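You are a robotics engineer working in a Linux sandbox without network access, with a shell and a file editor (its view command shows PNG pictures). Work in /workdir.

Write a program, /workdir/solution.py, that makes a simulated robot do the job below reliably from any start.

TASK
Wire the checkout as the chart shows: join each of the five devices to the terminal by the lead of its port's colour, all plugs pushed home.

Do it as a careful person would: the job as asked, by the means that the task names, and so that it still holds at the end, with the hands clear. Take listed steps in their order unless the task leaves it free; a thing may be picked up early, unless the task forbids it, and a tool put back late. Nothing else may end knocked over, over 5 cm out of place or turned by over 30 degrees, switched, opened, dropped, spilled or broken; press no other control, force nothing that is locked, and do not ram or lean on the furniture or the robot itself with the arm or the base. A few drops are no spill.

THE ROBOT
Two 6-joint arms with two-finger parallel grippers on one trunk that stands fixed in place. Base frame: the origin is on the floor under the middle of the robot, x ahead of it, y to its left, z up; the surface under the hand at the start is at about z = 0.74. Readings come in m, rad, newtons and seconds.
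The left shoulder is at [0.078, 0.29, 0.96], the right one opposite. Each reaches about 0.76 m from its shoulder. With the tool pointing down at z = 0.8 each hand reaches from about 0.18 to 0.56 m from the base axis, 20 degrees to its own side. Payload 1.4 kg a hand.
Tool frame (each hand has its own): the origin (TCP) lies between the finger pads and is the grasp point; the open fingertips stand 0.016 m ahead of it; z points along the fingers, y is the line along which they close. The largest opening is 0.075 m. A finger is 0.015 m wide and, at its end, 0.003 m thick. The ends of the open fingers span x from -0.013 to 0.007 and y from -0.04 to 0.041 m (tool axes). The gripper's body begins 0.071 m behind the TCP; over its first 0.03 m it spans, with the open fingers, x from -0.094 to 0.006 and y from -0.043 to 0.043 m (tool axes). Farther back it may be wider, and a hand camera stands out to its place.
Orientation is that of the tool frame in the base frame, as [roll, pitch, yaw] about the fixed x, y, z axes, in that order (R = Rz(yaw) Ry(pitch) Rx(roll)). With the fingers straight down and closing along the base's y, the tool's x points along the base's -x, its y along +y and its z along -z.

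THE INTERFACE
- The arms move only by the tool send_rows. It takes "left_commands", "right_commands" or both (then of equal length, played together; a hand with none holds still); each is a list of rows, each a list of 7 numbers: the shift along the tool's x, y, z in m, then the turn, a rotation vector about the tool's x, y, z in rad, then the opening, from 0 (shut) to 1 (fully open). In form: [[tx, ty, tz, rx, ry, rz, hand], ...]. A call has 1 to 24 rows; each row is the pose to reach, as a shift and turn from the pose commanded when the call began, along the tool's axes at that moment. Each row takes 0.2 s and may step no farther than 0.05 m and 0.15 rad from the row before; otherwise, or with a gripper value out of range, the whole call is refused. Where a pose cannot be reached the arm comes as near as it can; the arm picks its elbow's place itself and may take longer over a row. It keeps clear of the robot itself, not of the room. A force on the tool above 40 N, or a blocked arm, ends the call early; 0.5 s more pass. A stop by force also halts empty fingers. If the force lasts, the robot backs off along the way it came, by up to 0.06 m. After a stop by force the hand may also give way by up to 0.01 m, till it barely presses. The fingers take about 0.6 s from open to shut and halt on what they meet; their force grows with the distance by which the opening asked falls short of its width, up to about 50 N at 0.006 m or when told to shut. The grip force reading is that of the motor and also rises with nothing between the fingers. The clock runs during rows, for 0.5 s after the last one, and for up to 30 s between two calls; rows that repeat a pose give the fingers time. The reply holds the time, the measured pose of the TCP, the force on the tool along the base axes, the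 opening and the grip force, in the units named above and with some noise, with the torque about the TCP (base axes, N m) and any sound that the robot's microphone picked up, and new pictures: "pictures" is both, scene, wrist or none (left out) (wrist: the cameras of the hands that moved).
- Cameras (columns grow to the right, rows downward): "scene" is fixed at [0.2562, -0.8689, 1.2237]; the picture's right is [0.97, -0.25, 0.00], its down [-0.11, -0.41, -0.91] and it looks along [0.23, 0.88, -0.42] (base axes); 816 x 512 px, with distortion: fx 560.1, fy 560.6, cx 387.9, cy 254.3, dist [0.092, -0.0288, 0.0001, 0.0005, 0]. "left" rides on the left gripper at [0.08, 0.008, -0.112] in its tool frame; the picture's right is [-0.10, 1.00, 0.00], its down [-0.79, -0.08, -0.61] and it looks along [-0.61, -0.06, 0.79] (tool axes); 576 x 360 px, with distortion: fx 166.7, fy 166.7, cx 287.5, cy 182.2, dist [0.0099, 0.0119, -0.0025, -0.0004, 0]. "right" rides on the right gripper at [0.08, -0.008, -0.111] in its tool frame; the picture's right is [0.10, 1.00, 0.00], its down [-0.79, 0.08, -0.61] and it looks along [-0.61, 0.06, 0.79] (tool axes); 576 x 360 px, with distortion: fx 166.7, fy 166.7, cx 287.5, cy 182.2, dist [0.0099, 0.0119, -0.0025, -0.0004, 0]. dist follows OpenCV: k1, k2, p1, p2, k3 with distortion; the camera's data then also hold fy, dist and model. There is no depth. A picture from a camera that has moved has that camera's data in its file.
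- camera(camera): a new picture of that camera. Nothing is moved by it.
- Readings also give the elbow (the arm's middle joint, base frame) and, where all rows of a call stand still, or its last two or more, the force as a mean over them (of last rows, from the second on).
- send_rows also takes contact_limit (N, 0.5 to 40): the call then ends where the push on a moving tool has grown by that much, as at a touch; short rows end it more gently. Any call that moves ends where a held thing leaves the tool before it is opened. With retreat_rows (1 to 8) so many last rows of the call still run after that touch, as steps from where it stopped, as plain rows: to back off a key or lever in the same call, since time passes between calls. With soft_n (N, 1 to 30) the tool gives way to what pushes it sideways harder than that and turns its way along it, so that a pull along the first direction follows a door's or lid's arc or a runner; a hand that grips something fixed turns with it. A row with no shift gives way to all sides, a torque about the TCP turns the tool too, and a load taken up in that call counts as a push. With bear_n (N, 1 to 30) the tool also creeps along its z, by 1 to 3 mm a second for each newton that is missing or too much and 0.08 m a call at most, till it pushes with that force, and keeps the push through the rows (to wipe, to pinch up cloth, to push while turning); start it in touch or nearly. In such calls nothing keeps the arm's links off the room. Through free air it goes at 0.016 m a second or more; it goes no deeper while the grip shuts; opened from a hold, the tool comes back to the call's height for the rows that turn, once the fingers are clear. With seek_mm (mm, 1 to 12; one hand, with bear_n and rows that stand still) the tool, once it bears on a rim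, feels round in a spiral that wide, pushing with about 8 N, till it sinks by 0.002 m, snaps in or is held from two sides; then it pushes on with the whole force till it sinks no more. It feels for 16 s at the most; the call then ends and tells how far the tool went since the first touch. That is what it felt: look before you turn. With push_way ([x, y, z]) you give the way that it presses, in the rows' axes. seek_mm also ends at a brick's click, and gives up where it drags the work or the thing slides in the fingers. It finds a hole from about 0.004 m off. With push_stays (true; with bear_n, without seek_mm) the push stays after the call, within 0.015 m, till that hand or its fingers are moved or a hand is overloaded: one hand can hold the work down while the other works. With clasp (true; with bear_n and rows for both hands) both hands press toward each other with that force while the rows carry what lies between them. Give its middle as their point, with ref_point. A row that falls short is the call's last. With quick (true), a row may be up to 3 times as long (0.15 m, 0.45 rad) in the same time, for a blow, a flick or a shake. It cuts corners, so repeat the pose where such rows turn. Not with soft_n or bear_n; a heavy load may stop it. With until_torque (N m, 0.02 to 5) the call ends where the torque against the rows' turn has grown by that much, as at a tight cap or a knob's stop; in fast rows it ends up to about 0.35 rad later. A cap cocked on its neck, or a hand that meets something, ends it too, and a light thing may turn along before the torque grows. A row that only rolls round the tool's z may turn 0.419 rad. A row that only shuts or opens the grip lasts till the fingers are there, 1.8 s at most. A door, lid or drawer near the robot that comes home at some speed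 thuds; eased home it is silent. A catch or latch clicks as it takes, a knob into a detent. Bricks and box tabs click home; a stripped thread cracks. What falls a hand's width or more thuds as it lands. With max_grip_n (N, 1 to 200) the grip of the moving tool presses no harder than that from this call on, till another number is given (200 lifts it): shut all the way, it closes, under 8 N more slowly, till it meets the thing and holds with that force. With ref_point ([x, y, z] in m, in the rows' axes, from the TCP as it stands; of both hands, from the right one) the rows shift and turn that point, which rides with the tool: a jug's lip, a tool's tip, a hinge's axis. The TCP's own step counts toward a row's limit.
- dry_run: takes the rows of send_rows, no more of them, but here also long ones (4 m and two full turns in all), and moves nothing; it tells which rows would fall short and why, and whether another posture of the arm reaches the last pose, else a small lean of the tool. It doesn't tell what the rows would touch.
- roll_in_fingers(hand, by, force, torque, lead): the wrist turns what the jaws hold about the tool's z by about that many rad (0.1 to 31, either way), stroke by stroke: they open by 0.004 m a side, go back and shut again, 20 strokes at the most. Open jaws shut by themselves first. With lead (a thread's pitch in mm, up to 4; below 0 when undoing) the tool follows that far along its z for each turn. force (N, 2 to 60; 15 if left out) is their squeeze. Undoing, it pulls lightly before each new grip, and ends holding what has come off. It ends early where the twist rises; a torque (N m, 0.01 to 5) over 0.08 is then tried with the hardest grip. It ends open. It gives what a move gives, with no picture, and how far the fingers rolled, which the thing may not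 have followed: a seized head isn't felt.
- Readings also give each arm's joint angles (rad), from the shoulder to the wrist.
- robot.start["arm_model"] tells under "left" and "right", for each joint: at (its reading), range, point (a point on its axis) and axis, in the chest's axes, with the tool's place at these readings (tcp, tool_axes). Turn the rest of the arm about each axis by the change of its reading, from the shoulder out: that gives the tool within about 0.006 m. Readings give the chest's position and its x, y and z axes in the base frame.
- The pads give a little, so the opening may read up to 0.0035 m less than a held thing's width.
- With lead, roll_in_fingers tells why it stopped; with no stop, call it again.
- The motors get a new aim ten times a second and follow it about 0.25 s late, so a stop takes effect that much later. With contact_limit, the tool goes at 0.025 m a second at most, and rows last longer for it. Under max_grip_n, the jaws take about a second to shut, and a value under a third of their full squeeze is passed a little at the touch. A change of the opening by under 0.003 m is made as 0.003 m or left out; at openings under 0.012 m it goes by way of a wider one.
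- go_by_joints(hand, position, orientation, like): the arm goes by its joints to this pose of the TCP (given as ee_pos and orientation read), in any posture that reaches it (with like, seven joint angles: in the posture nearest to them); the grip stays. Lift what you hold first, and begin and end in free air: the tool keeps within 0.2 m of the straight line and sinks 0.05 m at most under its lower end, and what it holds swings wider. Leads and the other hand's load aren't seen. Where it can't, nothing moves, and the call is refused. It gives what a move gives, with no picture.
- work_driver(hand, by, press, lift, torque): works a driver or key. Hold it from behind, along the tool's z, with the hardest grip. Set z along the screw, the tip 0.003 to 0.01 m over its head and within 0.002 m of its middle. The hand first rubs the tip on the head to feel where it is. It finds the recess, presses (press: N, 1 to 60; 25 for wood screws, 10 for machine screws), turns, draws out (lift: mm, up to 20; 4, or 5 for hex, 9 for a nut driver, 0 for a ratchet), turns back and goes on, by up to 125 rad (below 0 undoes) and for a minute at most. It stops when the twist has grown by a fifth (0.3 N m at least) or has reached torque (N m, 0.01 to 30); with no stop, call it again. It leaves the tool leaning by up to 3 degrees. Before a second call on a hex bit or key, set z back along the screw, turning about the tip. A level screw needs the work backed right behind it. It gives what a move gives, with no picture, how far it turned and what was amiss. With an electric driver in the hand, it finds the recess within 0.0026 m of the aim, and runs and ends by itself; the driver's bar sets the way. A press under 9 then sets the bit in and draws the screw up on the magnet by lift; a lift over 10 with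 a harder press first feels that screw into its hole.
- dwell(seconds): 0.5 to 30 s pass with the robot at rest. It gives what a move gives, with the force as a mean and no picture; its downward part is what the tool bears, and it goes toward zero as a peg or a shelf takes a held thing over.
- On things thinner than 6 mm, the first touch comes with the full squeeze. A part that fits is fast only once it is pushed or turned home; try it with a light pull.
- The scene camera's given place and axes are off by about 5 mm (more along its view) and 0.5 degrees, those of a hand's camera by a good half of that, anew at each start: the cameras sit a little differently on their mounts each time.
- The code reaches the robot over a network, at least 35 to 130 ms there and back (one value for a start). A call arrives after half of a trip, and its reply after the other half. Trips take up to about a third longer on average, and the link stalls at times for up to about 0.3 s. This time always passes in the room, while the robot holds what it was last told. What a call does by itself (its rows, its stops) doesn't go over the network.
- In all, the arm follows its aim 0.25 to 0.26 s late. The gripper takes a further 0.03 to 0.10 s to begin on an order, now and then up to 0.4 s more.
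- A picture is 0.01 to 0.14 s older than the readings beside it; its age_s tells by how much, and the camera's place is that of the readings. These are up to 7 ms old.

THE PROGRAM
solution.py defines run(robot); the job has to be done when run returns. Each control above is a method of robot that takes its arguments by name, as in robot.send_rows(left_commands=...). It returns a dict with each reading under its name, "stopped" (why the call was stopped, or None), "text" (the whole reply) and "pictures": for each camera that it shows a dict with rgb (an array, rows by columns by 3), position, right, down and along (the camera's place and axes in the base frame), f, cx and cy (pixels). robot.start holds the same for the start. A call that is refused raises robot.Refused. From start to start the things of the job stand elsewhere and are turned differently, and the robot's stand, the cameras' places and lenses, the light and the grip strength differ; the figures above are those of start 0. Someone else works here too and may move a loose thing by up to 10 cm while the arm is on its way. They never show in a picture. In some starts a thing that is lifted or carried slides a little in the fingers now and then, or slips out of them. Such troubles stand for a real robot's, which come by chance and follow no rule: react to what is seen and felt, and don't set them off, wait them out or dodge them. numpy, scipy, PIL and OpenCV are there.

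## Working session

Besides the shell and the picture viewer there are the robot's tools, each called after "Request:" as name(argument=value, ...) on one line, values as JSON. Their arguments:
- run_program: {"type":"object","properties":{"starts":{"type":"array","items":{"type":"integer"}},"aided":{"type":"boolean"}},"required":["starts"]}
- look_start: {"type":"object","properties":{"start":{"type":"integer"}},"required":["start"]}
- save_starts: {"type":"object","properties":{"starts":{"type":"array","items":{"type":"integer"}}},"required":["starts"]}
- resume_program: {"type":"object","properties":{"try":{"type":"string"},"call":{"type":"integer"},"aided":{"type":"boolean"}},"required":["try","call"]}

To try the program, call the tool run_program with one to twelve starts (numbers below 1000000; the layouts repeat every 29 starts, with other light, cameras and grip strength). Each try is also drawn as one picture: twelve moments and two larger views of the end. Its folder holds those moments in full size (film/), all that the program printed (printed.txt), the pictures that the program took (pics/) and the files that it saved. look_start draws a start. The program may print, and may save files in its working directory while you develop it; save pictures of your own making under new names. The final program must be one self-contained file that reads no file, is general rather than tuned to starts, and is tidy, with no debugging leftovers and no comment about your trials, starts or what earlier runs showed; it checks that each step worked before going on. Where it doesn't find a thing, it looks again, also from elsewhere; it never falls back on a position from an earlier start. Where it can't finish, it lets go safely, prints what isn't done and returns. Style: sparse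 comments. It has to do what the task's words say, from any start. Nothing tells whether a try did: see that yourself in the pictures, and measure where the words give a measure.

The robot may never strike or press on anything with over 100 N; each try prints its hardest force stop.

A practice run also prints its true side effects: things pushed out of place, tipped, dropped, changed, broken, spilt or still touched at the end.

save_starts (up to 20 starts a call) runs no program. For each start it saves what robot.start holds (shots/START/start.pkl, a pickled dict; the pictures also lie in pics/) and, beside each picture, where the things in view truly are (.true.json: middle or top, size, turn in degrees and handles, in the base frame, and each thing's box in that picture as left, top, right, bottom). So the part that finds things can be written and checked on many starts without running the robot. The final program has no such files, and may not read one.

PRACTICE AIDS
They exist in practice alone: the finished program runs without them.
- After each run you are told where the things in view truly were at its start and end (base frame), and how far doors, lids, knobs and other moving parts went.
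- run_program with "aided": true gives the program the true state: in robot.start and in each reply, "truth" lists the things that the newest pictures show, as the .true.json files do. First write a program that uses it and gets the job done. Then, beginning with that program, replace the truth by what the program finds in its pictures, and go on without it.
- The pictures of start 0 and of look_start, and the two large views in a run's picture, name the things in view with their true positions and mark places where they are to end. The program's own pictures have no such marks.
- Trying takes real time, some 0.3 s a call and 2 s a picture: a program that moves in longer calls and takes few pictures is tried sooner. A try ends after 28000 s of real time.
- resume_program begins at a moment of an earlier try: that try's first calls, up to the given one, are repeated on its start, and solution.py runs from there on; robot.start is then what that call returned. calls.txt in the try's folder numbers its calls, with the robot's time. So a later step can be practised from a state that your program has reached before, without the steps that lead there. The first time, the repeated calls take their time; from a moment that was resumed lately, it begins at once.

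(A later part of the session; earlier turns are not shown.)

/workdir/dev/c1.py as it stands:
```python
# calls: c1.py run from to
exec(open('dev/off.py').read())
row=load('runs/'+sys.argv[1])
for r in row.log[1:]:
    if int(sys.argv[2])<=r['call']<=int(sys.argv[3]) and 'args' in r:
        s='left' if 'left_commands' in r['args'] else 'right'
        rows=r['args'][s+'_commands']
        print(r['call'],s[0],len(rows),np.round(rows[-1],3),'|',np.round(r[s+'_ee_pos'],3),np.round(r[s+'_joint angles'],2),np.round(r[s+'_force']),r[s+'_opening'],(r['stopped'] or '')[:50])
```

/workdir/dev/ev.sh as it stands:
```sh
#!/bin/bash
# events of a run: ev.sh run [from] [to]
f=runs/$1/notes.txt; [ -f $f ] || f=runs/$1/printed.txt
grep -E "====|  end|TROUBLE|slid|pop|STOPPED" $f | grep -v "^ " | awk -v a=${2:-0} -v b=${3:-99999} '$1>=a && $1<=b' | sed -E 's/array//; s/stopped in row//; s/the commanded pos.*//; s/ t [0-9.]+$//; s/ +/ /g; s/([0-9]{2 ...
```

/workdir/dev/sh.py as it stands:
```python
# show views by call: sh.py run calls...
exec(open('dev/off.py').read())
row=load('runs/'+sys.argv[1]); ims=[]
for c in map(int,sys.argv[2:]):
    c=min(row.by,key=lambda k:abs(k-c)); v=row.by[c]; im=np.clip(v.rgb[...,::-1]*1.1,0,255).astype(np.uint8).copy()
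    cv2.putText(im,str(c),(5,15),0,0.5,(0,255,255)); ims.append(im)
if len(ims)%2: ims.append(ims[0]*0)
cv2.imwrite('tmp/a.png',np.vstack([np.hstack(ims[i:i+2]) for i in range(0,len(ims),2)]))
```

```bash
cd /workdir && dev/ev.sh 051_start413 0 1150 | grep -v "slid\| end " | head -80
```

```text
42 shift red [-127 49] 3 left 0.6 -> (([-41, 144 ]), 0)
67 shift yellow [-358 43] 31 left 0.6 l -> (([-361, 144 ]), 0)
92 TROUBLE the yellow plug was gripped askew, or along with a cable
99 shift yellow [-387 25] 19 left 0.6 l -> (([-393, 160 ]), 0)
137 wire white [-189 48] 10 left 0.6 -> -119.1
174 wire white [-225 64] -26 left 0.6 r -> -352.4
210 shift red [-14 68] -48 left 0.6 -> (([-105, 160 ]), 0)
246 shift yellow [-395 162] 2 right 0.6 -> (([-233, 160 ]), 0)
276 wire yellow [-234 156] 2 left 0.6 -> -49.2
321 wire yellow [-95 224] -100 left 0.6 -> -274.5
361 shift red [-137 128] 54 left 0.1 -> (([-297, 160 ]), 0)
364 TROUBLE the red plug is not where it was seen
376 TROUBLE the red plug cannot be moved
393 drag red left 0.6 [-0.1913 0.0702] -0.43 [0.0613 0.0514]
410 TROUBLE the red plug cannot be moved
412 drag red left 0.6 [-0.1462 0.0968] -0.45 [0.0596 0.0534]
429 TROUBLE the left arm fell short
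429 shift blue [29 59] -11 left 0.6 -> (([-361, 176 ]), -29)
456 shift red [-90 111] 112 left 0.6 f -> (([-281, 224 ]), 0)
493 TROUBLE the left arm cannot reach that far
493 shift green [198 98] -27 left 0.1 -> (([-73, 112 ]), 0)
519 wire green [-75 113 ] -2 left 0.6 -> -194.6
548 TROUBLE the green plug sits badly in the fingers
551 wire green [-93 140 ] -1 left 0.6 -> -194.6
589 wire green [-49 111] 48 left 0.6 -> -85.6
626 wire red [-134 159] 32 left 0.6 -> 22.6
651 TROUBLE the red plug sits badly in the fingers
654 wire red [-73 143] 3 left 0.6 -> 22.6
698 wire red [-54 75] 26 left 0.6 -> 94.0
721 ['heard: pop, pop']
753 wire red [22 17] 0 left 0.6 -> 22.6
772 shift yellow [-162 21 ] -53 left 0.6 l -> (([-153, 112 ]), 0)
797 shift yellow [-158 111] 129 left 0.3 f -> (([-9, 128 ]), 29)
811 roll -1
821 TROUBLE the yellow plug stood on its side
824 shift yellow [-173 98] 67 left 0.6 f -> (([-281, 224 ]), 0)
828 TROUBLE the yellow plug is not where it was seen
834 drag yellow left 0.6 [-0.1238 0.1358] -0.39 [-0.0205 0.0773]
851 shift yellow [-165 109] 134 left 0.3 f -> (([-9, 128 ]), 29)
863 roll -1
873 TROUBLE the yellow plug stood on its side
876 shift yellow [-159 100] 115 left 0.3 f -> (([-9, 128 ]), 29)
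889 roll -1
898 TROUBLE the yellow plug stood on its side
902 drag yellow left 0.6 [-0.1067 0.1716] -1 [-0.0364 0.0712]
919 shift yellow [-131 213] 92 left 0.6 f -> (([-281, 224 ]), 0)
950 TROUBLE the yellow plug cannot be moved
952 drag yellow left 0.6 [-0.1231 0.1413] -2.34 [-0.0217 0.03 ]
967 wire blue [-202 164] 5 left 0.6 -> -13.4
1009 wire blue [-113 230] -68 left 0.23 -> 196.3
1048 shift yellow [-63 193] -55 left 0.3 -> (([-153, 144 ]), 0)
1051 TROUBLE the yellow plug is not where it was seen
1054 wire yellow [-274 14] 0 left 0.6 -> -274.7
1069 TROUBLE the yellow plug was gripped askew, or along with a cable
1073 drag yellow left 0.3 [0.0753 0.1229] -1.36 [-0.0667 0.0441]
1091 shift yellow [-53 62 ] 61 left 0.3 -> (([-153, 112 ]), 0)
1119 wire yellow [-139 111] -7 left 0.6 -> -49.5
```

```bash
cd /workdir && python3 dev/sh.py 051_start413 654 698 701 703 710 712 724 753 && awk '$1>=698 && $1<=724' runs/051_start413/notes.txt | cut -c1-330
```

```text
698 look left 2 [ 0.2  0.1 -0.3 -1.1 -1.9 -0.3]
698 plugs r:(-54 76 26) b:(-359 173 -22),(-206 183 21) g: y: w:
698 ==== wire red [-54.4  75.6] 26 left 0.6  -> 94.0 t 946.3
701 look left 5 [-0.1 -0.4  0.1  0.6 -0.9  3.1]
703 look left 6 [-0.2 -0.1  0.4  0.2 -1.   2.4]
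703 low [0.3921 0.3138 0.7491] 70.6 0.6
710 look left 5 [-0.1  0.1 -0.  -0.6 -1.6  0.4]
710 shut [-0.7 -0.7  0.3] 0.0166 lift 0.003
710 hold true 0 moved [0.6 0.1 0. ] [0.  0.  0.1] tip [ 0.6  0.2 -0. ] score 0.58 from tcp [ 10.5   0.1 -13.5] pitch -0.0
719 look left 5 [-0.7  0.5  0.3 -0.8 -1.8  0.6]
719 shut [-0.6  0.1  0.1] 0.0166 lift 0.003
719 hold true 0 moved [-0.2  0.2  0. ] [0.  0.  0.1] tip [-0.2  0.3 -0. ] score 0.52 from tcp [  9.    0.1 -13.3] pitch -0.0
719 covered
720 route 0.0 [[-66.0, 108.0, 813.0], [-22.0, 98.0, 813.0], [22.0, 88.0, 813.0], [65.0, 78.0, 813.0], [109.0, 67.0, 838.0]]
721    ['heard: pop, pop']
722 look left 9 [-0.4 -0.1  1.1  0.8 -7.4  4.9]
722 check true -1 moved [ 0.  -0.3  0.2] [ 0. -0. -0.] tip [ 0.  -0.3  0.2] score 0.59 from tcp [  9.   -0.2 -13. ] pitch -1.5
722 slid true -1 moved [ 3.2 -0.6 -0.9] [ 0. -0.  0.] tip [ 3.2 -0.6 -0.9] score 0.64 from tcp [ 12.2  -0.5 -14.1] pitch -1.5
722 slid true -1 moved [-0.7 -0.3  0.1] [ 0.4 -2.1 -0.3] tip [-0.7 -0.4  1.1] score 0.68 from tcp [  7.8  -0.2 -13.4] pitch 0.7
```

View /workdir/tmp/a.png

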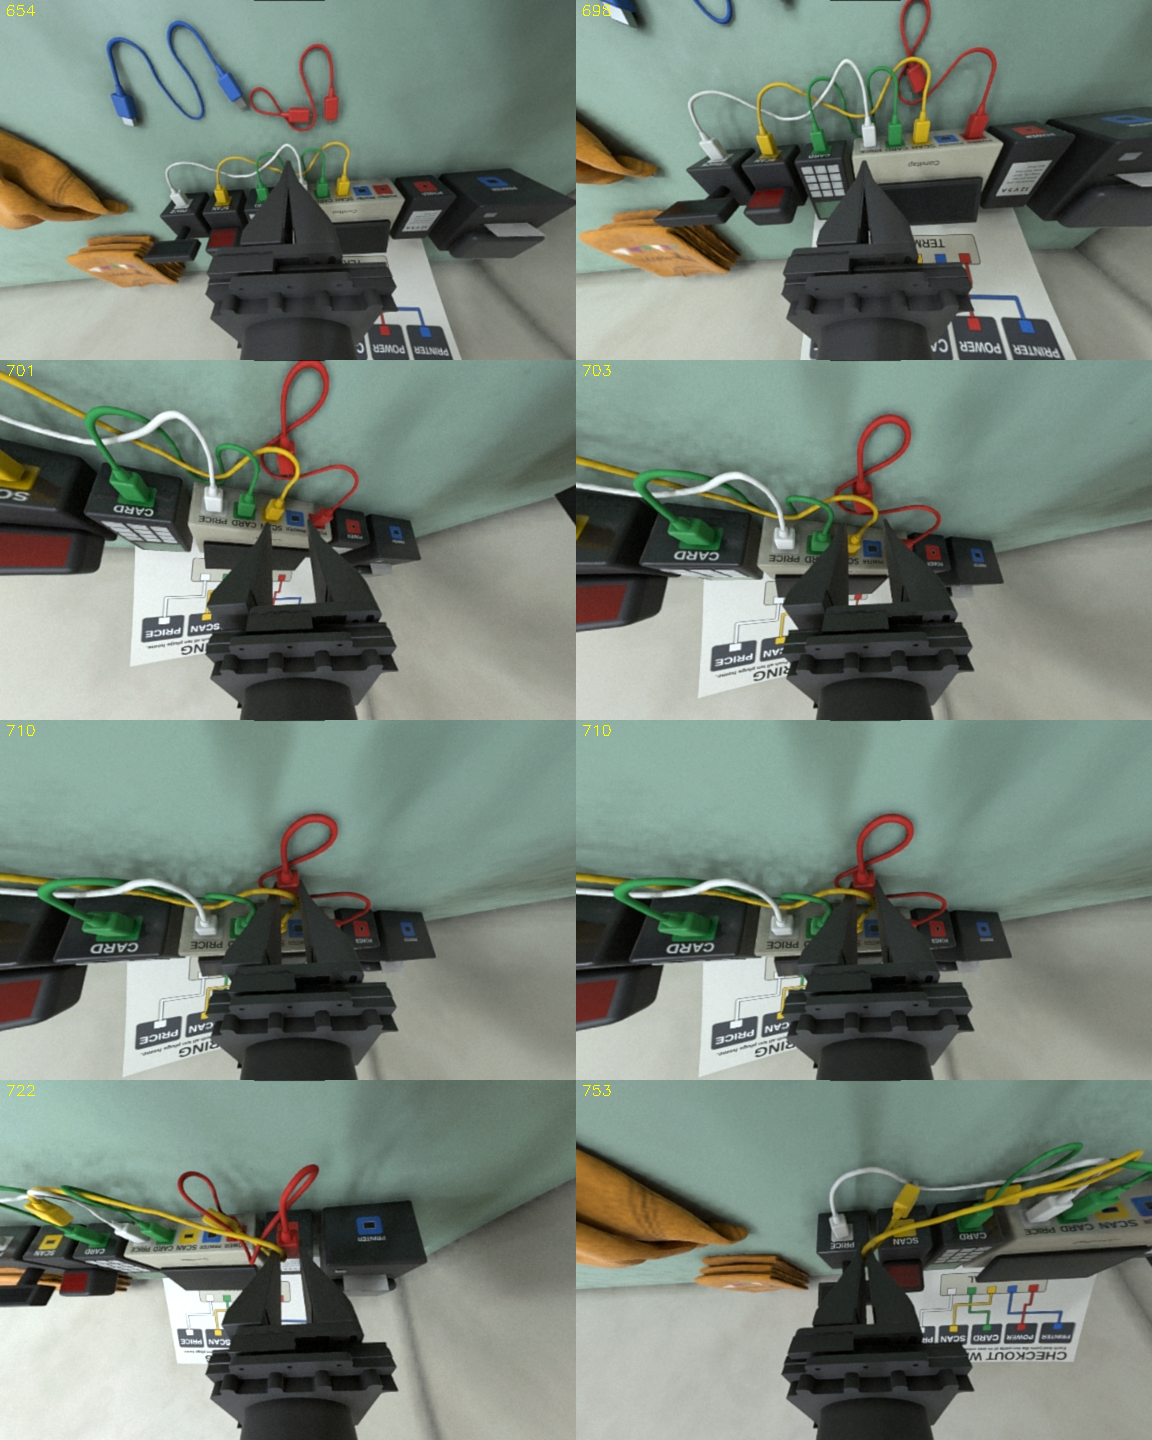

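```bash
cd /workdir && python3 dev/sh.py 051_start384 656 698 701 705 707 715 && awk '$1>=698 && $1<=730' runs/051_start384/notes.txt | cut -c1-230; python3 dev/c1.py 051_start384 714 722 | cut -c1-180; python3 dev/c1.py 051_start384 946 960 | cut -c1-200
```

```text
698 look left 1 [ 0.3  0.2  0.6  0.4 -2.3  0.4]
698 plugs r:(-51 76 21) b: g: y: w:
698 ==== wire red [-51.3  75.9] 21 left 0.6  -> 95.5 t 973.6
701 look left 5 [ 0.4 -0.4 -0.   0.3 -1.9  0.1]
701 ==== shift red [-53.8  83.4] -159 left 0.1  -> (array([-24.1, 112. ]), -57) t 978.1
704 look left 0 [0. 0. 0. 0. 0. 0.]
706 look left 0 [0. 0. 0. 0. 0. 0.]
706 low [0.3866 0.3067 0.7491] -113.6 0.59
713 look left 0 [0. 0. 0. 0. 0. 0.]
713 shut [ 0.5 -0.4  0.5] 0.0168 lift 0.003
713 hold true 0 moved [-2.8  0.2 -0. ] [-0.   0.   0.3] tip [-2.8  0.3 -0. ] score 0.28 from tcp [  6.7   0.2 -16.5] pitch -0.0
713 covered
713 route 0.0 [[-50.0, 74.0, 816.0], [-46.0, 78.0, 816.0], [-43.0, 82.0, 816.0], [-39.0, 86.0, 816.0], [-35.0, 90.0, 816.0], [-32.0, 94.0, 816.0], [-29.0, 99.0, 816.0], [-26.0, 103.0, 816.0], [-23.0, 107.0, 816.0], [-21.0, 112.0, 
717 trouble <run_path>.Trouble: the left arm fell short
717 route 0.0 [[-39.0, 93.0, 816.0], [-45.0, 104.0, 816.0], [-51.0, 114.0, 816.0], [-56.0, 124.0, 816.0], [-62.0, 134.0, 816.0], [-68.0, 144.0, 816.0]]
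718    ['heard: pop']
727 TROUBLE the left arm fell short
729 look left 6 [-0.8  0.4  1.5  1.7 -2.6  1.7]
729 seat blue 198.1 [ 0.5  0.3 -0. ] 0.82
714 l 24 [-0.023 -0.033 -0.049 -0.121  0.    -1.228  0.   ] | [0.369 0.312 0.812] [ 0.02  0.35  0.    2.11  0.56  1.51 -0.71] [ 5. -1. -2.] 0.0171 
715 l 9 [ 0.008 -0.012 -0.001 -0.052  0.    -0.526  0.   ] | [0.37  0.31  0.814] [-0.    0.32  0.    2.14  0.48  1.57 -0.22] [10.  1. -5.] 0.0171 
716 l 4 [ 0.014 -0.003  0.028  0.01   0.03  -0.032  0.   ] | [0.363 0.312 0.793] [-0.01  0.35  0.    2.2   0.38  1.57 -0.19] [1. 0. 1.] 0.0171 
717 l 2 [-0.035  0.008 -0.003 -0.032 -0.137  0.024  0.   ] | [0.368 0.31  0.792] [-0.01  0.35  0.    2.2   0.36  1.57 -0.19] [ 4.  0. -0.] 0.0171 
718 l 20 [-0.002 -0.064 -0.025 -0.138  0.127 -0.98   0.   ] | [0.356 0.248 0.813] [0.1  0.35 0.   2.1  0.63 1.66 0.92] [ 0.  2. -1.] 0.0171 
719 l 3 [ 0.006 -0.001  0.028 -0.002 -0.002  0.006  0.   ] | [0.354 0.244 0.792] [0.12 0.39 0.   2.15 0.53 1.66 0.92] [1. 1. 2.] 0.0171 
720 l 1 [ 0.     0.001  0.007 -0.01   0.005  0.002  0.   ] | [0.353 0.246 0.785] [0.11 0.42 0.   2.15 0.52 1.66 0.92] [-0.  0.  2.] 0.0171 
721 l 1 [ 0.     0.     0.007 -0.002  0.003 -0.001  0.   ] | [0.354 0.246 0.779] [0.12 0.44 0.   2.15 0.5  1.66 0.92] [ 0. -0.  2.] 0.0171 
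722 l 1 [ 0.     0.     0.006 -0.     0.001 -0.     0.   ] | [0.354 0.247 0.772] [0.11 0.46 0.   2.15 0.48 1.66 0.92] [ 1. -1.  2.] 0.0171 
946 l 1 [0. 0. 0. 0. 0. 0. 0.] | [0.264 0.384 0.893] [-0.45  0.01  0.    2.16  0.96  1.59  0.36] [-2. -3. -2.] 0.0 
947 l 9 [-0.048 -0.063  0.044  0.238 -0.677  0.543  0.427] | [0.344 0.381 0.852] [-0.3  -0.17  0.    2.66 -0.05  1.52 -0.03] [3. 3. 1.] 0.0318 
948 l 1 [ 0.018 -0.005  0.017  0.013 -0.005  0.02   0.427] | [0.343 0.374 0.828] [-0.28 -0.09  0.    2.73 -0.21  1.52 -0.03] [0. 2. 4.] 0.0318 
949 l 1 [0.    0.    0.    0.    0.    0.    0.427] | [0.343 0.374 0.828] [-0.28 -0.09  0.    2.73 -0.22  1.52 -0.03] [-1.  1.  3.] 0.0318 
950 l 2 [ 0.027  0.003  0.028 -0.016  0.007 -0.011  0.427] | [0.341 0.375 0.789] [-0.29  0.11  0.    2.79 -0.47  1.52 -0.04] [-2. -1.  3.] 0.0318 
951 l 1 [0.    0.    0.    0.    0.    0.    0.427] | [0.34  0.375 0.788] [-0.29  0.11  0.    2.79 -0.47  1.52 -0.04] [1. 0. 3.] 0.0318 
952 l 1 [ 0.004  0.002  0.006 -0.015 -0.004 -0.014  0.427] | [0.341 0.377 0.782] [-0.28  0.16  0.    2.8  -0.53  1.54 -0.02] [-0.  1.  4.] 0.0318 
953 l 1 [ 0.005  0.     0.006 -0.001  0.003 -0.006  0.427] | [0.341 0.377 0.774] [-0.28  0.2   0.    2.8  -0.58  1.54 -0.02] [-2.  1.  4.] 0.0318 
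954 l 1 [ 0.004  0.     0.004  0.001 -0.001 -0.002  0.427] | [0.342 0.377 0.768] [-0.28  0.24  0.    2.8  -0.62  1.54 -0.02] [0. 1. 4.] 0.0318 
955 l 1 [ 0.003 -0.     0.003  0.001  0.001 -0.002  0.427] | [0.342 0.378 0.764] [-0.29  0.27  0.    2.8  -0.65  1.54 -0.02] [ 0. -1.  4.] 0.0318 
956 l 1 [0.003 0.    0.002 0.001 0.001 0.003 0.427] | [0.341 0.377 0.76 ] [-0.28  0.3   0.    2.81 -0.69  1.54 -0.01] [-1. -1.  3.] 0.0318 
957 l 3 [-0.004  0.002  0.     0.001 -0.015  0.003  0.   ] | [0.348 0.384 0.768] [-0.29  0.29  0.    2.81 -0.72  1.56 -0.02] [-1.  0.  1.] 0.0032 stopped in row 3 (left hand): the force on the too
958 l 3 [0.   0.   0.   0.   0.   0.   0.36] | [0.348 0.382 0.767] [-0.29  0.29  0.    2.81 -0.72  1.55 -0.02] [-2. -0.  2.] 0.0273 
959 l 4 [-0.021  0.    -0.022 -0.    -0.     0.     0.36 ] | [0.341 0.38  0.788] [-0.29  0.12  0.    2.8  -0.51  1.54 -0.02] [-0. -0. -4.] 0.0273 
960 l 2 [-0.033 -0.001 -0.038 -0.    -0.    -0.     0.36 ] | [0.341 0.38  0.838] [-0.29 -0.14  0.    2.72 -0.17  1.54 -0.02] [ 0. -0. -4.] 0.0273 
```

View /workdir/tmp/a.png

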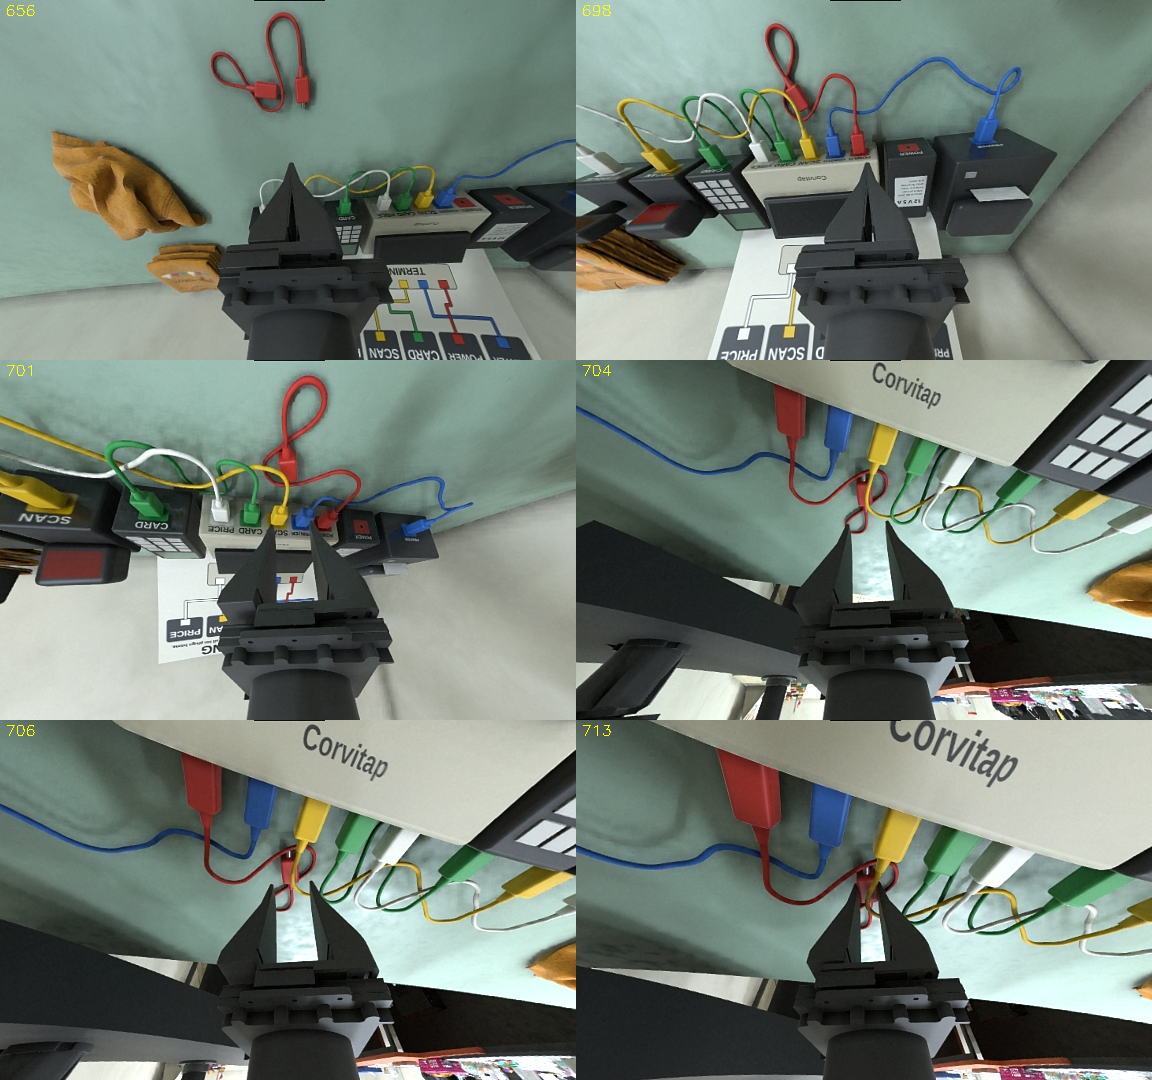

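```bash
cd /workdir; ls; wc -l src/*.py; ls tries 2>/dev/null | tail -5
```

```text
__pycache__
dev
pics
runs
shots
solution.py
src
src_022
src_024
src_026
src_030
src_033
src_035
src_043
src_045
src_048
src_old
start0
tmp
  371 src/a_arm.py
  358 src/b_view.py
  203 src/c_plug.py
  471 src/d_job.py
  376 src/e_plan.py
   61 src/z_dev.py
 1840 total
```

```bash
cd /workdir; cat src/e_plan.py
```

```text
class Job(Hands):
    """Decides what to take next, and where to put it."""

    def __init__(self, robot):
        super().__init__(robot)
        self.counter = None
        self.failures, self.misses, self.setbacks, self.shifted = (dict.fromkeys(COLOURS, 0) for _ in range(4))
        self.laid = {colour: [] for colour in COLOURS}
        self.doubtful = set()

    def scan(self, place, depth):
        try:
            self.counter.update(self.look_down(place, depth))
        except Unreachable:
            return
        except Trouble as trouble:
            print(f"A look at the counter failed: {trouble}")
        note("plugs", self)  #D

    def search(self, colour):
        """Look, from ever farther off, until all loose plugs of a colour are known."""
        row, counter, tried = self.row, self.counter, []
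        near = [(0, 0), (0.08, -0.04), (-0.08, -0.04), (0.05, 0.07), (-0.05, 0.07)]
        far = [(side * far, 0) for far in (0.18, 0.32, 0.46, 0.6) for side in (1, -1)]
        while counter.missing(colour) and len(tried) < 14:
            spots = counter.whereabouts(colour) + (near if (counter.owner == colour).sum() > 150 else near + far)
            spots = [spot for spot in np.minimum(spots, [row.places.max() + 0.16, 0.21])
                     if spot[0] > row.places.min() - 0.17 and all(np.linalg.norm(spot - old) > 0.045 for old in tried)]
            if not spots:
                return
            tried.append(spots[0])
            self.scan(*spots[0])

    def order(self):
        """The leads still to be wired: one that is begun, then those with a wide span and a short way.

        Those that lie by the trunk come later, and those with a port there last.
        """
        row = self.row

        def rank(colour):
            first, last = map(row.place, row.of_colour(colour))
            places = [row.spot(plug.middle)[0] for plug in self.counter.plugs[colour]]
            way = abs(np.mean(places or self.counter.whereabouts(colour)[0]) - (first + last) / 2)
            return (self.failures[colour] // 6, len(row.free(colour)), row.cornered(last), self.in_corner(colour),
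                    way - 0.3 * (last - first))

        return sorted((colour for colour in COLOURS if row.free(colour) and self.failures[colour] < 18), key=rank)

    def handle(self, grip, plug, action):
        """Take a loose plug and do something with it, provided that it lies as it was thought to."""
        row, known = self.row, self.counter.plugs[plug.colour]
        others = [other for other in known if other is not plug]
        known.clear()
        seen, view = self.hover(grip, plug)
        if np.linalg.norm(seen.middle - plug.middle) > 0.015 or abs(wrap(seen.yaw - plug.yaw)) > 0.3:
            known += others + [seen]
            return
        wired = {port.colour for port in row.ports if port.filled} - {plug.colour}
        covered = cable_at(view, seen, (-0.01, 0.045), wired)

        def take():
            hold = self.grasp(grip, seen)
            self.misses[plug.colour] = 0
            if covered:
                note("covered")  #D
                self.back_out(hold, grip)
            return hold

        self.work_on(grip, seen, take, action)

    def work_on(self, grip, plug, take, action):
        """Take a plug, act and let go, whatever happens."""
        row, arm, hold = self.row, grip.arm, None
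        try:
            hold = take()
            action(hold)
        except FAULTS:
            note("trouble", traceback.format_exc().split("\n")[-2])  #D
            if hold and abs(arm.opening - hold.width) < 0.003:
                self.give_up(hold, grip)
            raise
        finally:
            place, depth = row.spot(arm.pose()[0])
            place += np.clip(row.spot(plug.middle)[0] - place, -0.07, 0.07)
            self.counter.forget(plug.colour, np.array([place, max(depth, 0.13)]))
            self.let_go(arm)

    def give_up(self, hold, grip, dislike=lambda spots: 0.0):
        """Draw a plug back from the row and lay it down."""
        row, plug = self.row, hold.plug()
        if row.spot(plug.tip)[1] < 0.015:
            port = min(row.of_colour(hold.colour), key=lambda port: np.linalg.norm(self.offset(hold, port)))
            if not self.pull(hold, port):
                self.doubtful.add(port)
                raise Trouble(f"the {port.colour} plug did not come out")
        place, depth = row.spot(plug.middle)
        spot = self.find_spot(plug, grip, lambda spots: dislike(spots) + 3 * np.maximum(0.14 - spots[..., 1], 0))
        self.lay(hold, *(spot or (place, max(depth, 0.1), plug.yaw)))

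    def find_spot(self, plug, grip, dislike, takers=None):
        """The cheapest spot to lay a plug on with this grip, from which one of the takers can take it again."""
        row, counter = self.row, self.counter
        spots, room = counter.spots[::4, ::4], counter.room(plug.colour)[::4, ::4]

        def beyond(spot, distance):
            return np.linalg.norm(spots - spot, axis=-1) - distance

        cost = beyond(row.spot(plug.middle), 0) + dislike(spots)
        cost += 8 * np.maximum(0.032 - room, 0) + 3 * np.maximum(spots[..., 1] - 0.17, 0) + 9 * (spots[..., 1] < 0.07)
        cost += sum(5 * np.maximum(beyond([row.place(port), 0], 0.19), 0)
                    for port in row.of_colour(plug.colour) if port.filled)
        cost += sum(5 * np.maximum(-beyond(row.spot(other.middle), 0.06), 0)
                    for other in counter.plugs[plug.colour] if other is not plug)
        cost += 3 * np.maximum(-beyond(row.spot(TRUNK), 0.17), 0) + row.cornered(spots[..., 0] + 0.06)
        cost += sum(0.04 * (beyond(spot, 0.03) < 0) for spot in self.laid[plug.colour])
        options = sorted((cost[i, j] + 0.06 * abs(angle), *spots[i, j], row.yaw + angle)
                         for i, j in np.argwhere(cost < 2) for angle in (0.0, 0.5, -0.5, 1.0, -1.0)
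                         if abs(wrap(row.yaw + angle - plug.yaw)) < 2)
        takers = takers or [Grip(arm, 0.6) for arm in self.arms]
        for _, place, depth, yaw in options[:1500]:
            middle = row.point(place, depth, LEVEL)
            if self.fits(grip.shut(), middle, yaw, 0.03) and any(
                    all(self.fits(taker, middle, yaw + twist, 0.06) for twist in (-0.35, 0.35)) for taker in takers):
                return place, depth, yaw
        return None

    def shift(self, plug, dislike, takers=None):
        """Lay a plug elsewhere."""
        self.shifted[plug.colour] += 1
        for grip in self.grips(plug.middle, plug.yaw)[:5]:
            spot = self.find_spot(plug, grip, dislike, takers)
            if spot:
                note("shift", self, plug, grip, spot)  #D
                self.laid[plug.colour].append(spot[:2])
                return self.handle(grip, plug, lambda hold: self.lay(hold, *spot))
        raise Stuck(f"the {plug.colour} plug cannot be moved")

    def find_drag(self, colour):
        """A grip, spot, yaw and way for drawing a lead by its cable into the open and toward its ports."""
        row = self.row
        middle = np.mean([row.place(port) for port in row.of_colour(colour)])
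        outward = max(0.27 - self.counter.spots[self.counter.owner == colour, 1].max(initial=0), -0.05)
        for spot, along in self.counter.strands(colour):
            ways = np.array([[middle, 0.28] - spot, [middle - spot[0], 0.01], [0, 1]])
            ways = np.minimum(0.08 * ways / np.linalg.norm(ways, axis=1, keepdims=True), [1, outward])
            for yaw in along + np.array([0.0, 0.5, -0.5]):
                for grip in self.grips(row.point(*spot, TABLE + 0.002), yaw, plain=True):
                    for way in ways[np.linalg.norm(ways, axis=1) > 0.035]:
                        if self.fits(grip, row.point(*spot + way, TABLE + 0.01), yaw):
                            return grip, spot, yaw, way
        raise Trouble(f"the {colour} lead is out of reach")

    def drag(self, colour):
        self.scan(*self.find_drag(colour)[1])
        grip, spot, yaw, way = self.find_drag(colour)
        note("==== drag", colour, grip.arm.name, grip.tilt, spot, round(yaw, 2), way)  #D
        self.counter.forget(colour, spot + way / 2)
        self.pinch(grip, spot, yaw, way)

    def in_corner(self, colour):
        places = [self.row.spot(plug.middle)[0] for plug in self.counter.plugs[colour]]
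        return bool(places and self.row.cornered(min(places) + 0.05))

    def clear_corner(self, colour):
        """Tow one lead on, to free the gap between the trunk and the row for this one. Tells whether one was due.

        The leads are laid side by side, the first one farthest, so that none is drawn over another.
        """
        row = self.row
        plugs = {other: sorted(found, key=lambda plug: row.spot(plug.middle)[0])
                 for other, found in self.counter.plugs.items() if found and self.shifted[other] < 6}
        queue = sorted(plugs, key=lambda other: row.spot(plugs[other][0].middle)[0])
        passes = row.cornered(row.place(row.free(colour)[-1]))
        while queue and not (self.in_corner(queue[-1]) and (passes or queue[-1] == colour)):
            queue.pop()
        for i, other in enumerate(queue):
            goal = np.array([row.spot(TRUNK)[0] - 0.27, 0.1])
            if other != queue[-1]:
                goal = np.array([min(row.places.min() - 0.04 + 0.155 * i, goal[0]), 0.2])
            if row.spot(plugs[other][0].middle)[0] > goal[0] + 0.06:
                plug = min(plugs[other], key=lambda plug: not self.grips(plug.middle, plug.yaw))
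                self.make_room(plug, lambda spots: 3 * np.linalg.norm(spots - goal, axis=-1),
                               self.pluggers(row.free(other)[0]))
                return True
        return False

    def make_room(self, plug, dislike, takers=None):
        try:
            self.shift(plug, dislike, takers)
        except Trouble as trouble:
            note("TROUBLE", trouble)  #D
            self.count(plug.colour, trouble)

    def clear_way(self, colour, order):
        """Move one plug from where this lead is going to lie. Tells whether there was one."""
        row, counter = self.row, self.counter
        blockers = [plug for other in order if other != colour and self.shifted[other] < 6
                    for plug in counter.plugs[other] if counter.cover(colour, row.spot(plug.middle)) < 1]
        if not blockers:
            return False
        plug = max(blockers, key=lambda plug: (bool(self.grips(plug.middle, plug.yaw)), row.spot(plug.middle)[1]))
        earlier = order[1:order.index(plug.colour)]
        self.make_room(plug, lambda spots: 9.0 * (counter.cover(colour, spots) < 1.17)
                       + 0.08 * np.any([counter.cover(other, spots) < 1.17 for other in earlier], 0))
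        return True

    def wire(self, colour):
        """Plug in one plug of a lead, or bring it within reach of the arm that can. The plug that leads goes first."""
        row, failures = self.row, self.failures[colour]
        plugs = sorted(self.counter.plugs[colour], key=lambda plug: row.spot(plug.middle)[0])
        ports = row.free(colour)
        if not plugs:
            raise Stuck(f"no {colour} plug was found")
        if len(plugs) < len(ports):
            ports = [ports[int(row.spot(plugs[0].middle)[0] > self.counter.whereabouts(colour)[0])]]
        pairs = list(zip(plugs, ports))
        if (sum(row.place(port) - row.spot(plug.middle)[0] for plug, port in pairs) > 0) != (failures % 8 > 5):
            pairs.reverse()
        plug, port = pairs[0]
        if row.cornered(row.place(port)):
            # The other plug would be towed to where it cannot be gripped.
            port = row.free(colour)[0]
        takers = self.pluggers(port)
        if not takers:
            raise Trouble(f"a {colour} port is out of reach")
        grips = self.choose(takers, plug.middle, plug.yaw)
        if not grips and any(np.linalg.norm(row.spot(plug.middle) - spot) < 0.05 for spot in self.laid[colour]):
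            grips = self.choose(self.pluggers(port, PLUGGING[-1:]), plug.middle, plug.yaw)
        for grip in grips if abs(wrap(plug.yaw - row.yaw)) < 2.7 else ():
            note("wire", self, plug, grip, port)  #D
            return self.handle(grip, plug, lambda hold: self.insert(hold, grip, port, failures % 3 < 2))
        if len(pairs) == 1 or self.grips(plug.middle, plug.yaw):
            return self.shift(plug, lambda spots: 1.3 * np.maximum(np.abs(spots[..., 0] - row.place(port)) - 0.12, 0),
                              takers)
        other = pairs[1][0]
        self.shift(other, lambda spots: 3 * np.maximum(row.spot(other.middle)[1] + 0.08 - spots[..., 1], 0))

    def look_at_seat(self, place):
        """A close picture of the plugs round a place of the row, with landmarks if that can be had."""
        view = None
        for tilt, depth, leeway in ((0.15, 0.03, 0), (0.4, 0.045, 0), (0.6, 0.06, 0.03), (0.6, 0.07, 0.3)):
            stand = self.stand(self.arms, place, depth, 0.832, 0.0, tilt, leeway)
            if stand:
                view = self.look_from(*stand, 0.832)
                if len(view.marks) >= 2:
                    break
        if view is None:
            raise Trouble("a port is out of sight")
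        return view

    def inspect(self, ports):
        """See which of these ports hold a plug, and push home one that stands out. Tells whether all was as thought."""
        row, view, proud, right = self.row, None, [], True
        way = -self.active.side
        for port in sorted(ports, key=lambda port: way * row.place(port)):
            seat = row.seat(port)
            if view is None or abs((view.eye - seat.middle) @ row.along) > 0.06:
                view = self.look_at_seat(row.place(port) + 0.025 * way)
            fits = [best_fit(view, row, seat, SEATED, [(-out, 0, 0)]) for out in (0.0, 0.003, 0.006, 0.01)]
            out, plug = max((((seat.middle - plug.middle) @ row.inward, plug) for plug in fits),
                            key=lambda fit: fit[1].score - (fit[0] < -0.0012) - 5 * fit[0])
            note("seat", self, port, plug)  #D
            bare = view.plate(row.middle(port), row.along, port.colour, 0.003)[1]
            there = bare < 0.55 if port.filled else bare < 0.4 and plug.score > 0.35
            if there and port.pushes < 3 and (not port.filled or out > (0.0035 if port.pushes else 0.0015)):
                proud.append((port, Plug(port.colour, seat.middle - max(out, 0) * row.inward, seat.axes)))
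            elif port.filled and not there:
                port.filled = right = False
                self.counter.forget(port.colour, np.array([row.place(port), 0.1]))
        for port, plug in proud:
            self.push_home(port, plug)
        return right and not proud

    def work_on_seated(self, port, plug, action):
        takers = self.pluggers(port)
        if not takers:
            raise Trouble(f"a {port.colour} port is out of reach")
        grip = max(takers, key=lambda grip: grip.arm.ease(*grip.pose(plug.middle, plug.yaw, rolled=True)) - grip.tilt)
        note("wire", self, plug, grip, port)  #D
        self.work_on(grip, plug, lambda: self.grasp_seated(grip, plug), lambda hold: action(hold, grip))

    def push_home(self, port, plug):
        """Push on a plug that stands out. One that had not snapped in before and does not now is taken out."""
        latched = port.filled and not port.pushes
        port.pushes += 1

        def action(hold, grip):
            self.press(hold, port)
            port.filled |= latched
            if not port.filled:
                self.give_up(hold, grip)

        self.work_on_seated(port, plug, action)

    def tow_out(self, port):
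        """Unplug a lead whose other plug cannot be brought to its port, and tow it into the open."""
        self.work_on_seated(port, self.row.seat(port), lambda hold, grip: self.give_up(
            hold, grip, lambda spots: 3 * np.maximum(0.19 - spots[..., 1], 0)))

    def count(self, colour, trouble):
        """Keep track of what goes wrong with a lead."""
        self.failures[colour] += 1
        self.setbacks[colour] += len(self.row.free(colour)) == 1
        self.misses[colour] += isinstance(trouble, (Missed, Unreachable)) + isinstance(trouble, Stuck)
        if isinstance(trouble, Stuck) and self.counter.missing(colour):
            self.doubtful.update(self.row.of_colour(colour))

    def step(self, order):
        """Do the next thing toward wiring the first of these leads."""
        row, colour = self.row, order[0]
        for other in order:
            if self.misses[other] > 1:
                self.misses[other] = 0
                self.search(other)
                return self.drag(other)
        for other in order:
            if other == colour or self.counter.missing(other) == 2 and self.failures[other] < 3:
                self.search(other)
        seated = [port for port in row.of_colour(colour) if port.filled]
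        if seated and self.setbacks[colour] > 5:
            self.setbacks[colour] = 0
            self.tow_out(seated[0])
        elif seated or not (self.clear_corner(colour) or self.clear_way(colour, order)):
            self.wire(colour)

    def work(self):
        row = self.row
        self.survey()
        self.counter = Counter(row)
        places = np.linspace(row.places.min() - 0.05, row.places.max() + 0.05, 5)
        for place in places if self.active.side < 0 else places[::-1]:
            self.scan(place, 0.15)
        for colour in COLOURS:
            self.search(colour)
        last_looks = 0
        for _ in range(140):
            order = self.order()
            last_looks += not order
            if last_looks > 8:
                raise Trouble("the plugs could not be checked")
            if sum(self.failures.values()) > 24: break  #D
            if not order or any("pop" in arm.heard for arm in self.arms):
                self.doubtful.update(port for port in row.ports if port.filled)
            try:
                if self.doubtful or not order:
                    ports, self.doubtful = self.doubtful, set()
                    for arm in self.arms:
                        arm.heard.clear()
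                    if self.inspect(ports) and not order:
                        return
                else:
                    self.step(order)
            except FAULTS as trouble:
                note("TROUBLE", trouble if isinstance(trouble, Trouble) else traceback.format_exc())  #D
                if order:
                    self.count(order[0], trouble)

    def finish(self):
        """Take the hands clear, and tell what is not done."""
        for arm in sorted(self.arms, key=lambda arm: arm is not self.active):
            try:
                self.stow(arm)
            except FAULTS as trouble:
                print(f"The {arm.name} hand is not back at rest: {trouble}")
        left = [colour for colour in COLOURS if sum(port.filled for port in self.row.of_colour(colour)) < 2]
        print(f"Not wired: the {', '.join(left)} lead." if left else "All ten plugs are home.")


def run(robot):
    job = Job(robot)
    try:
        job.work()
    except FAULTS as trouble:
        print(f"The work was broken off: {trouble}")
    job.finish()
```

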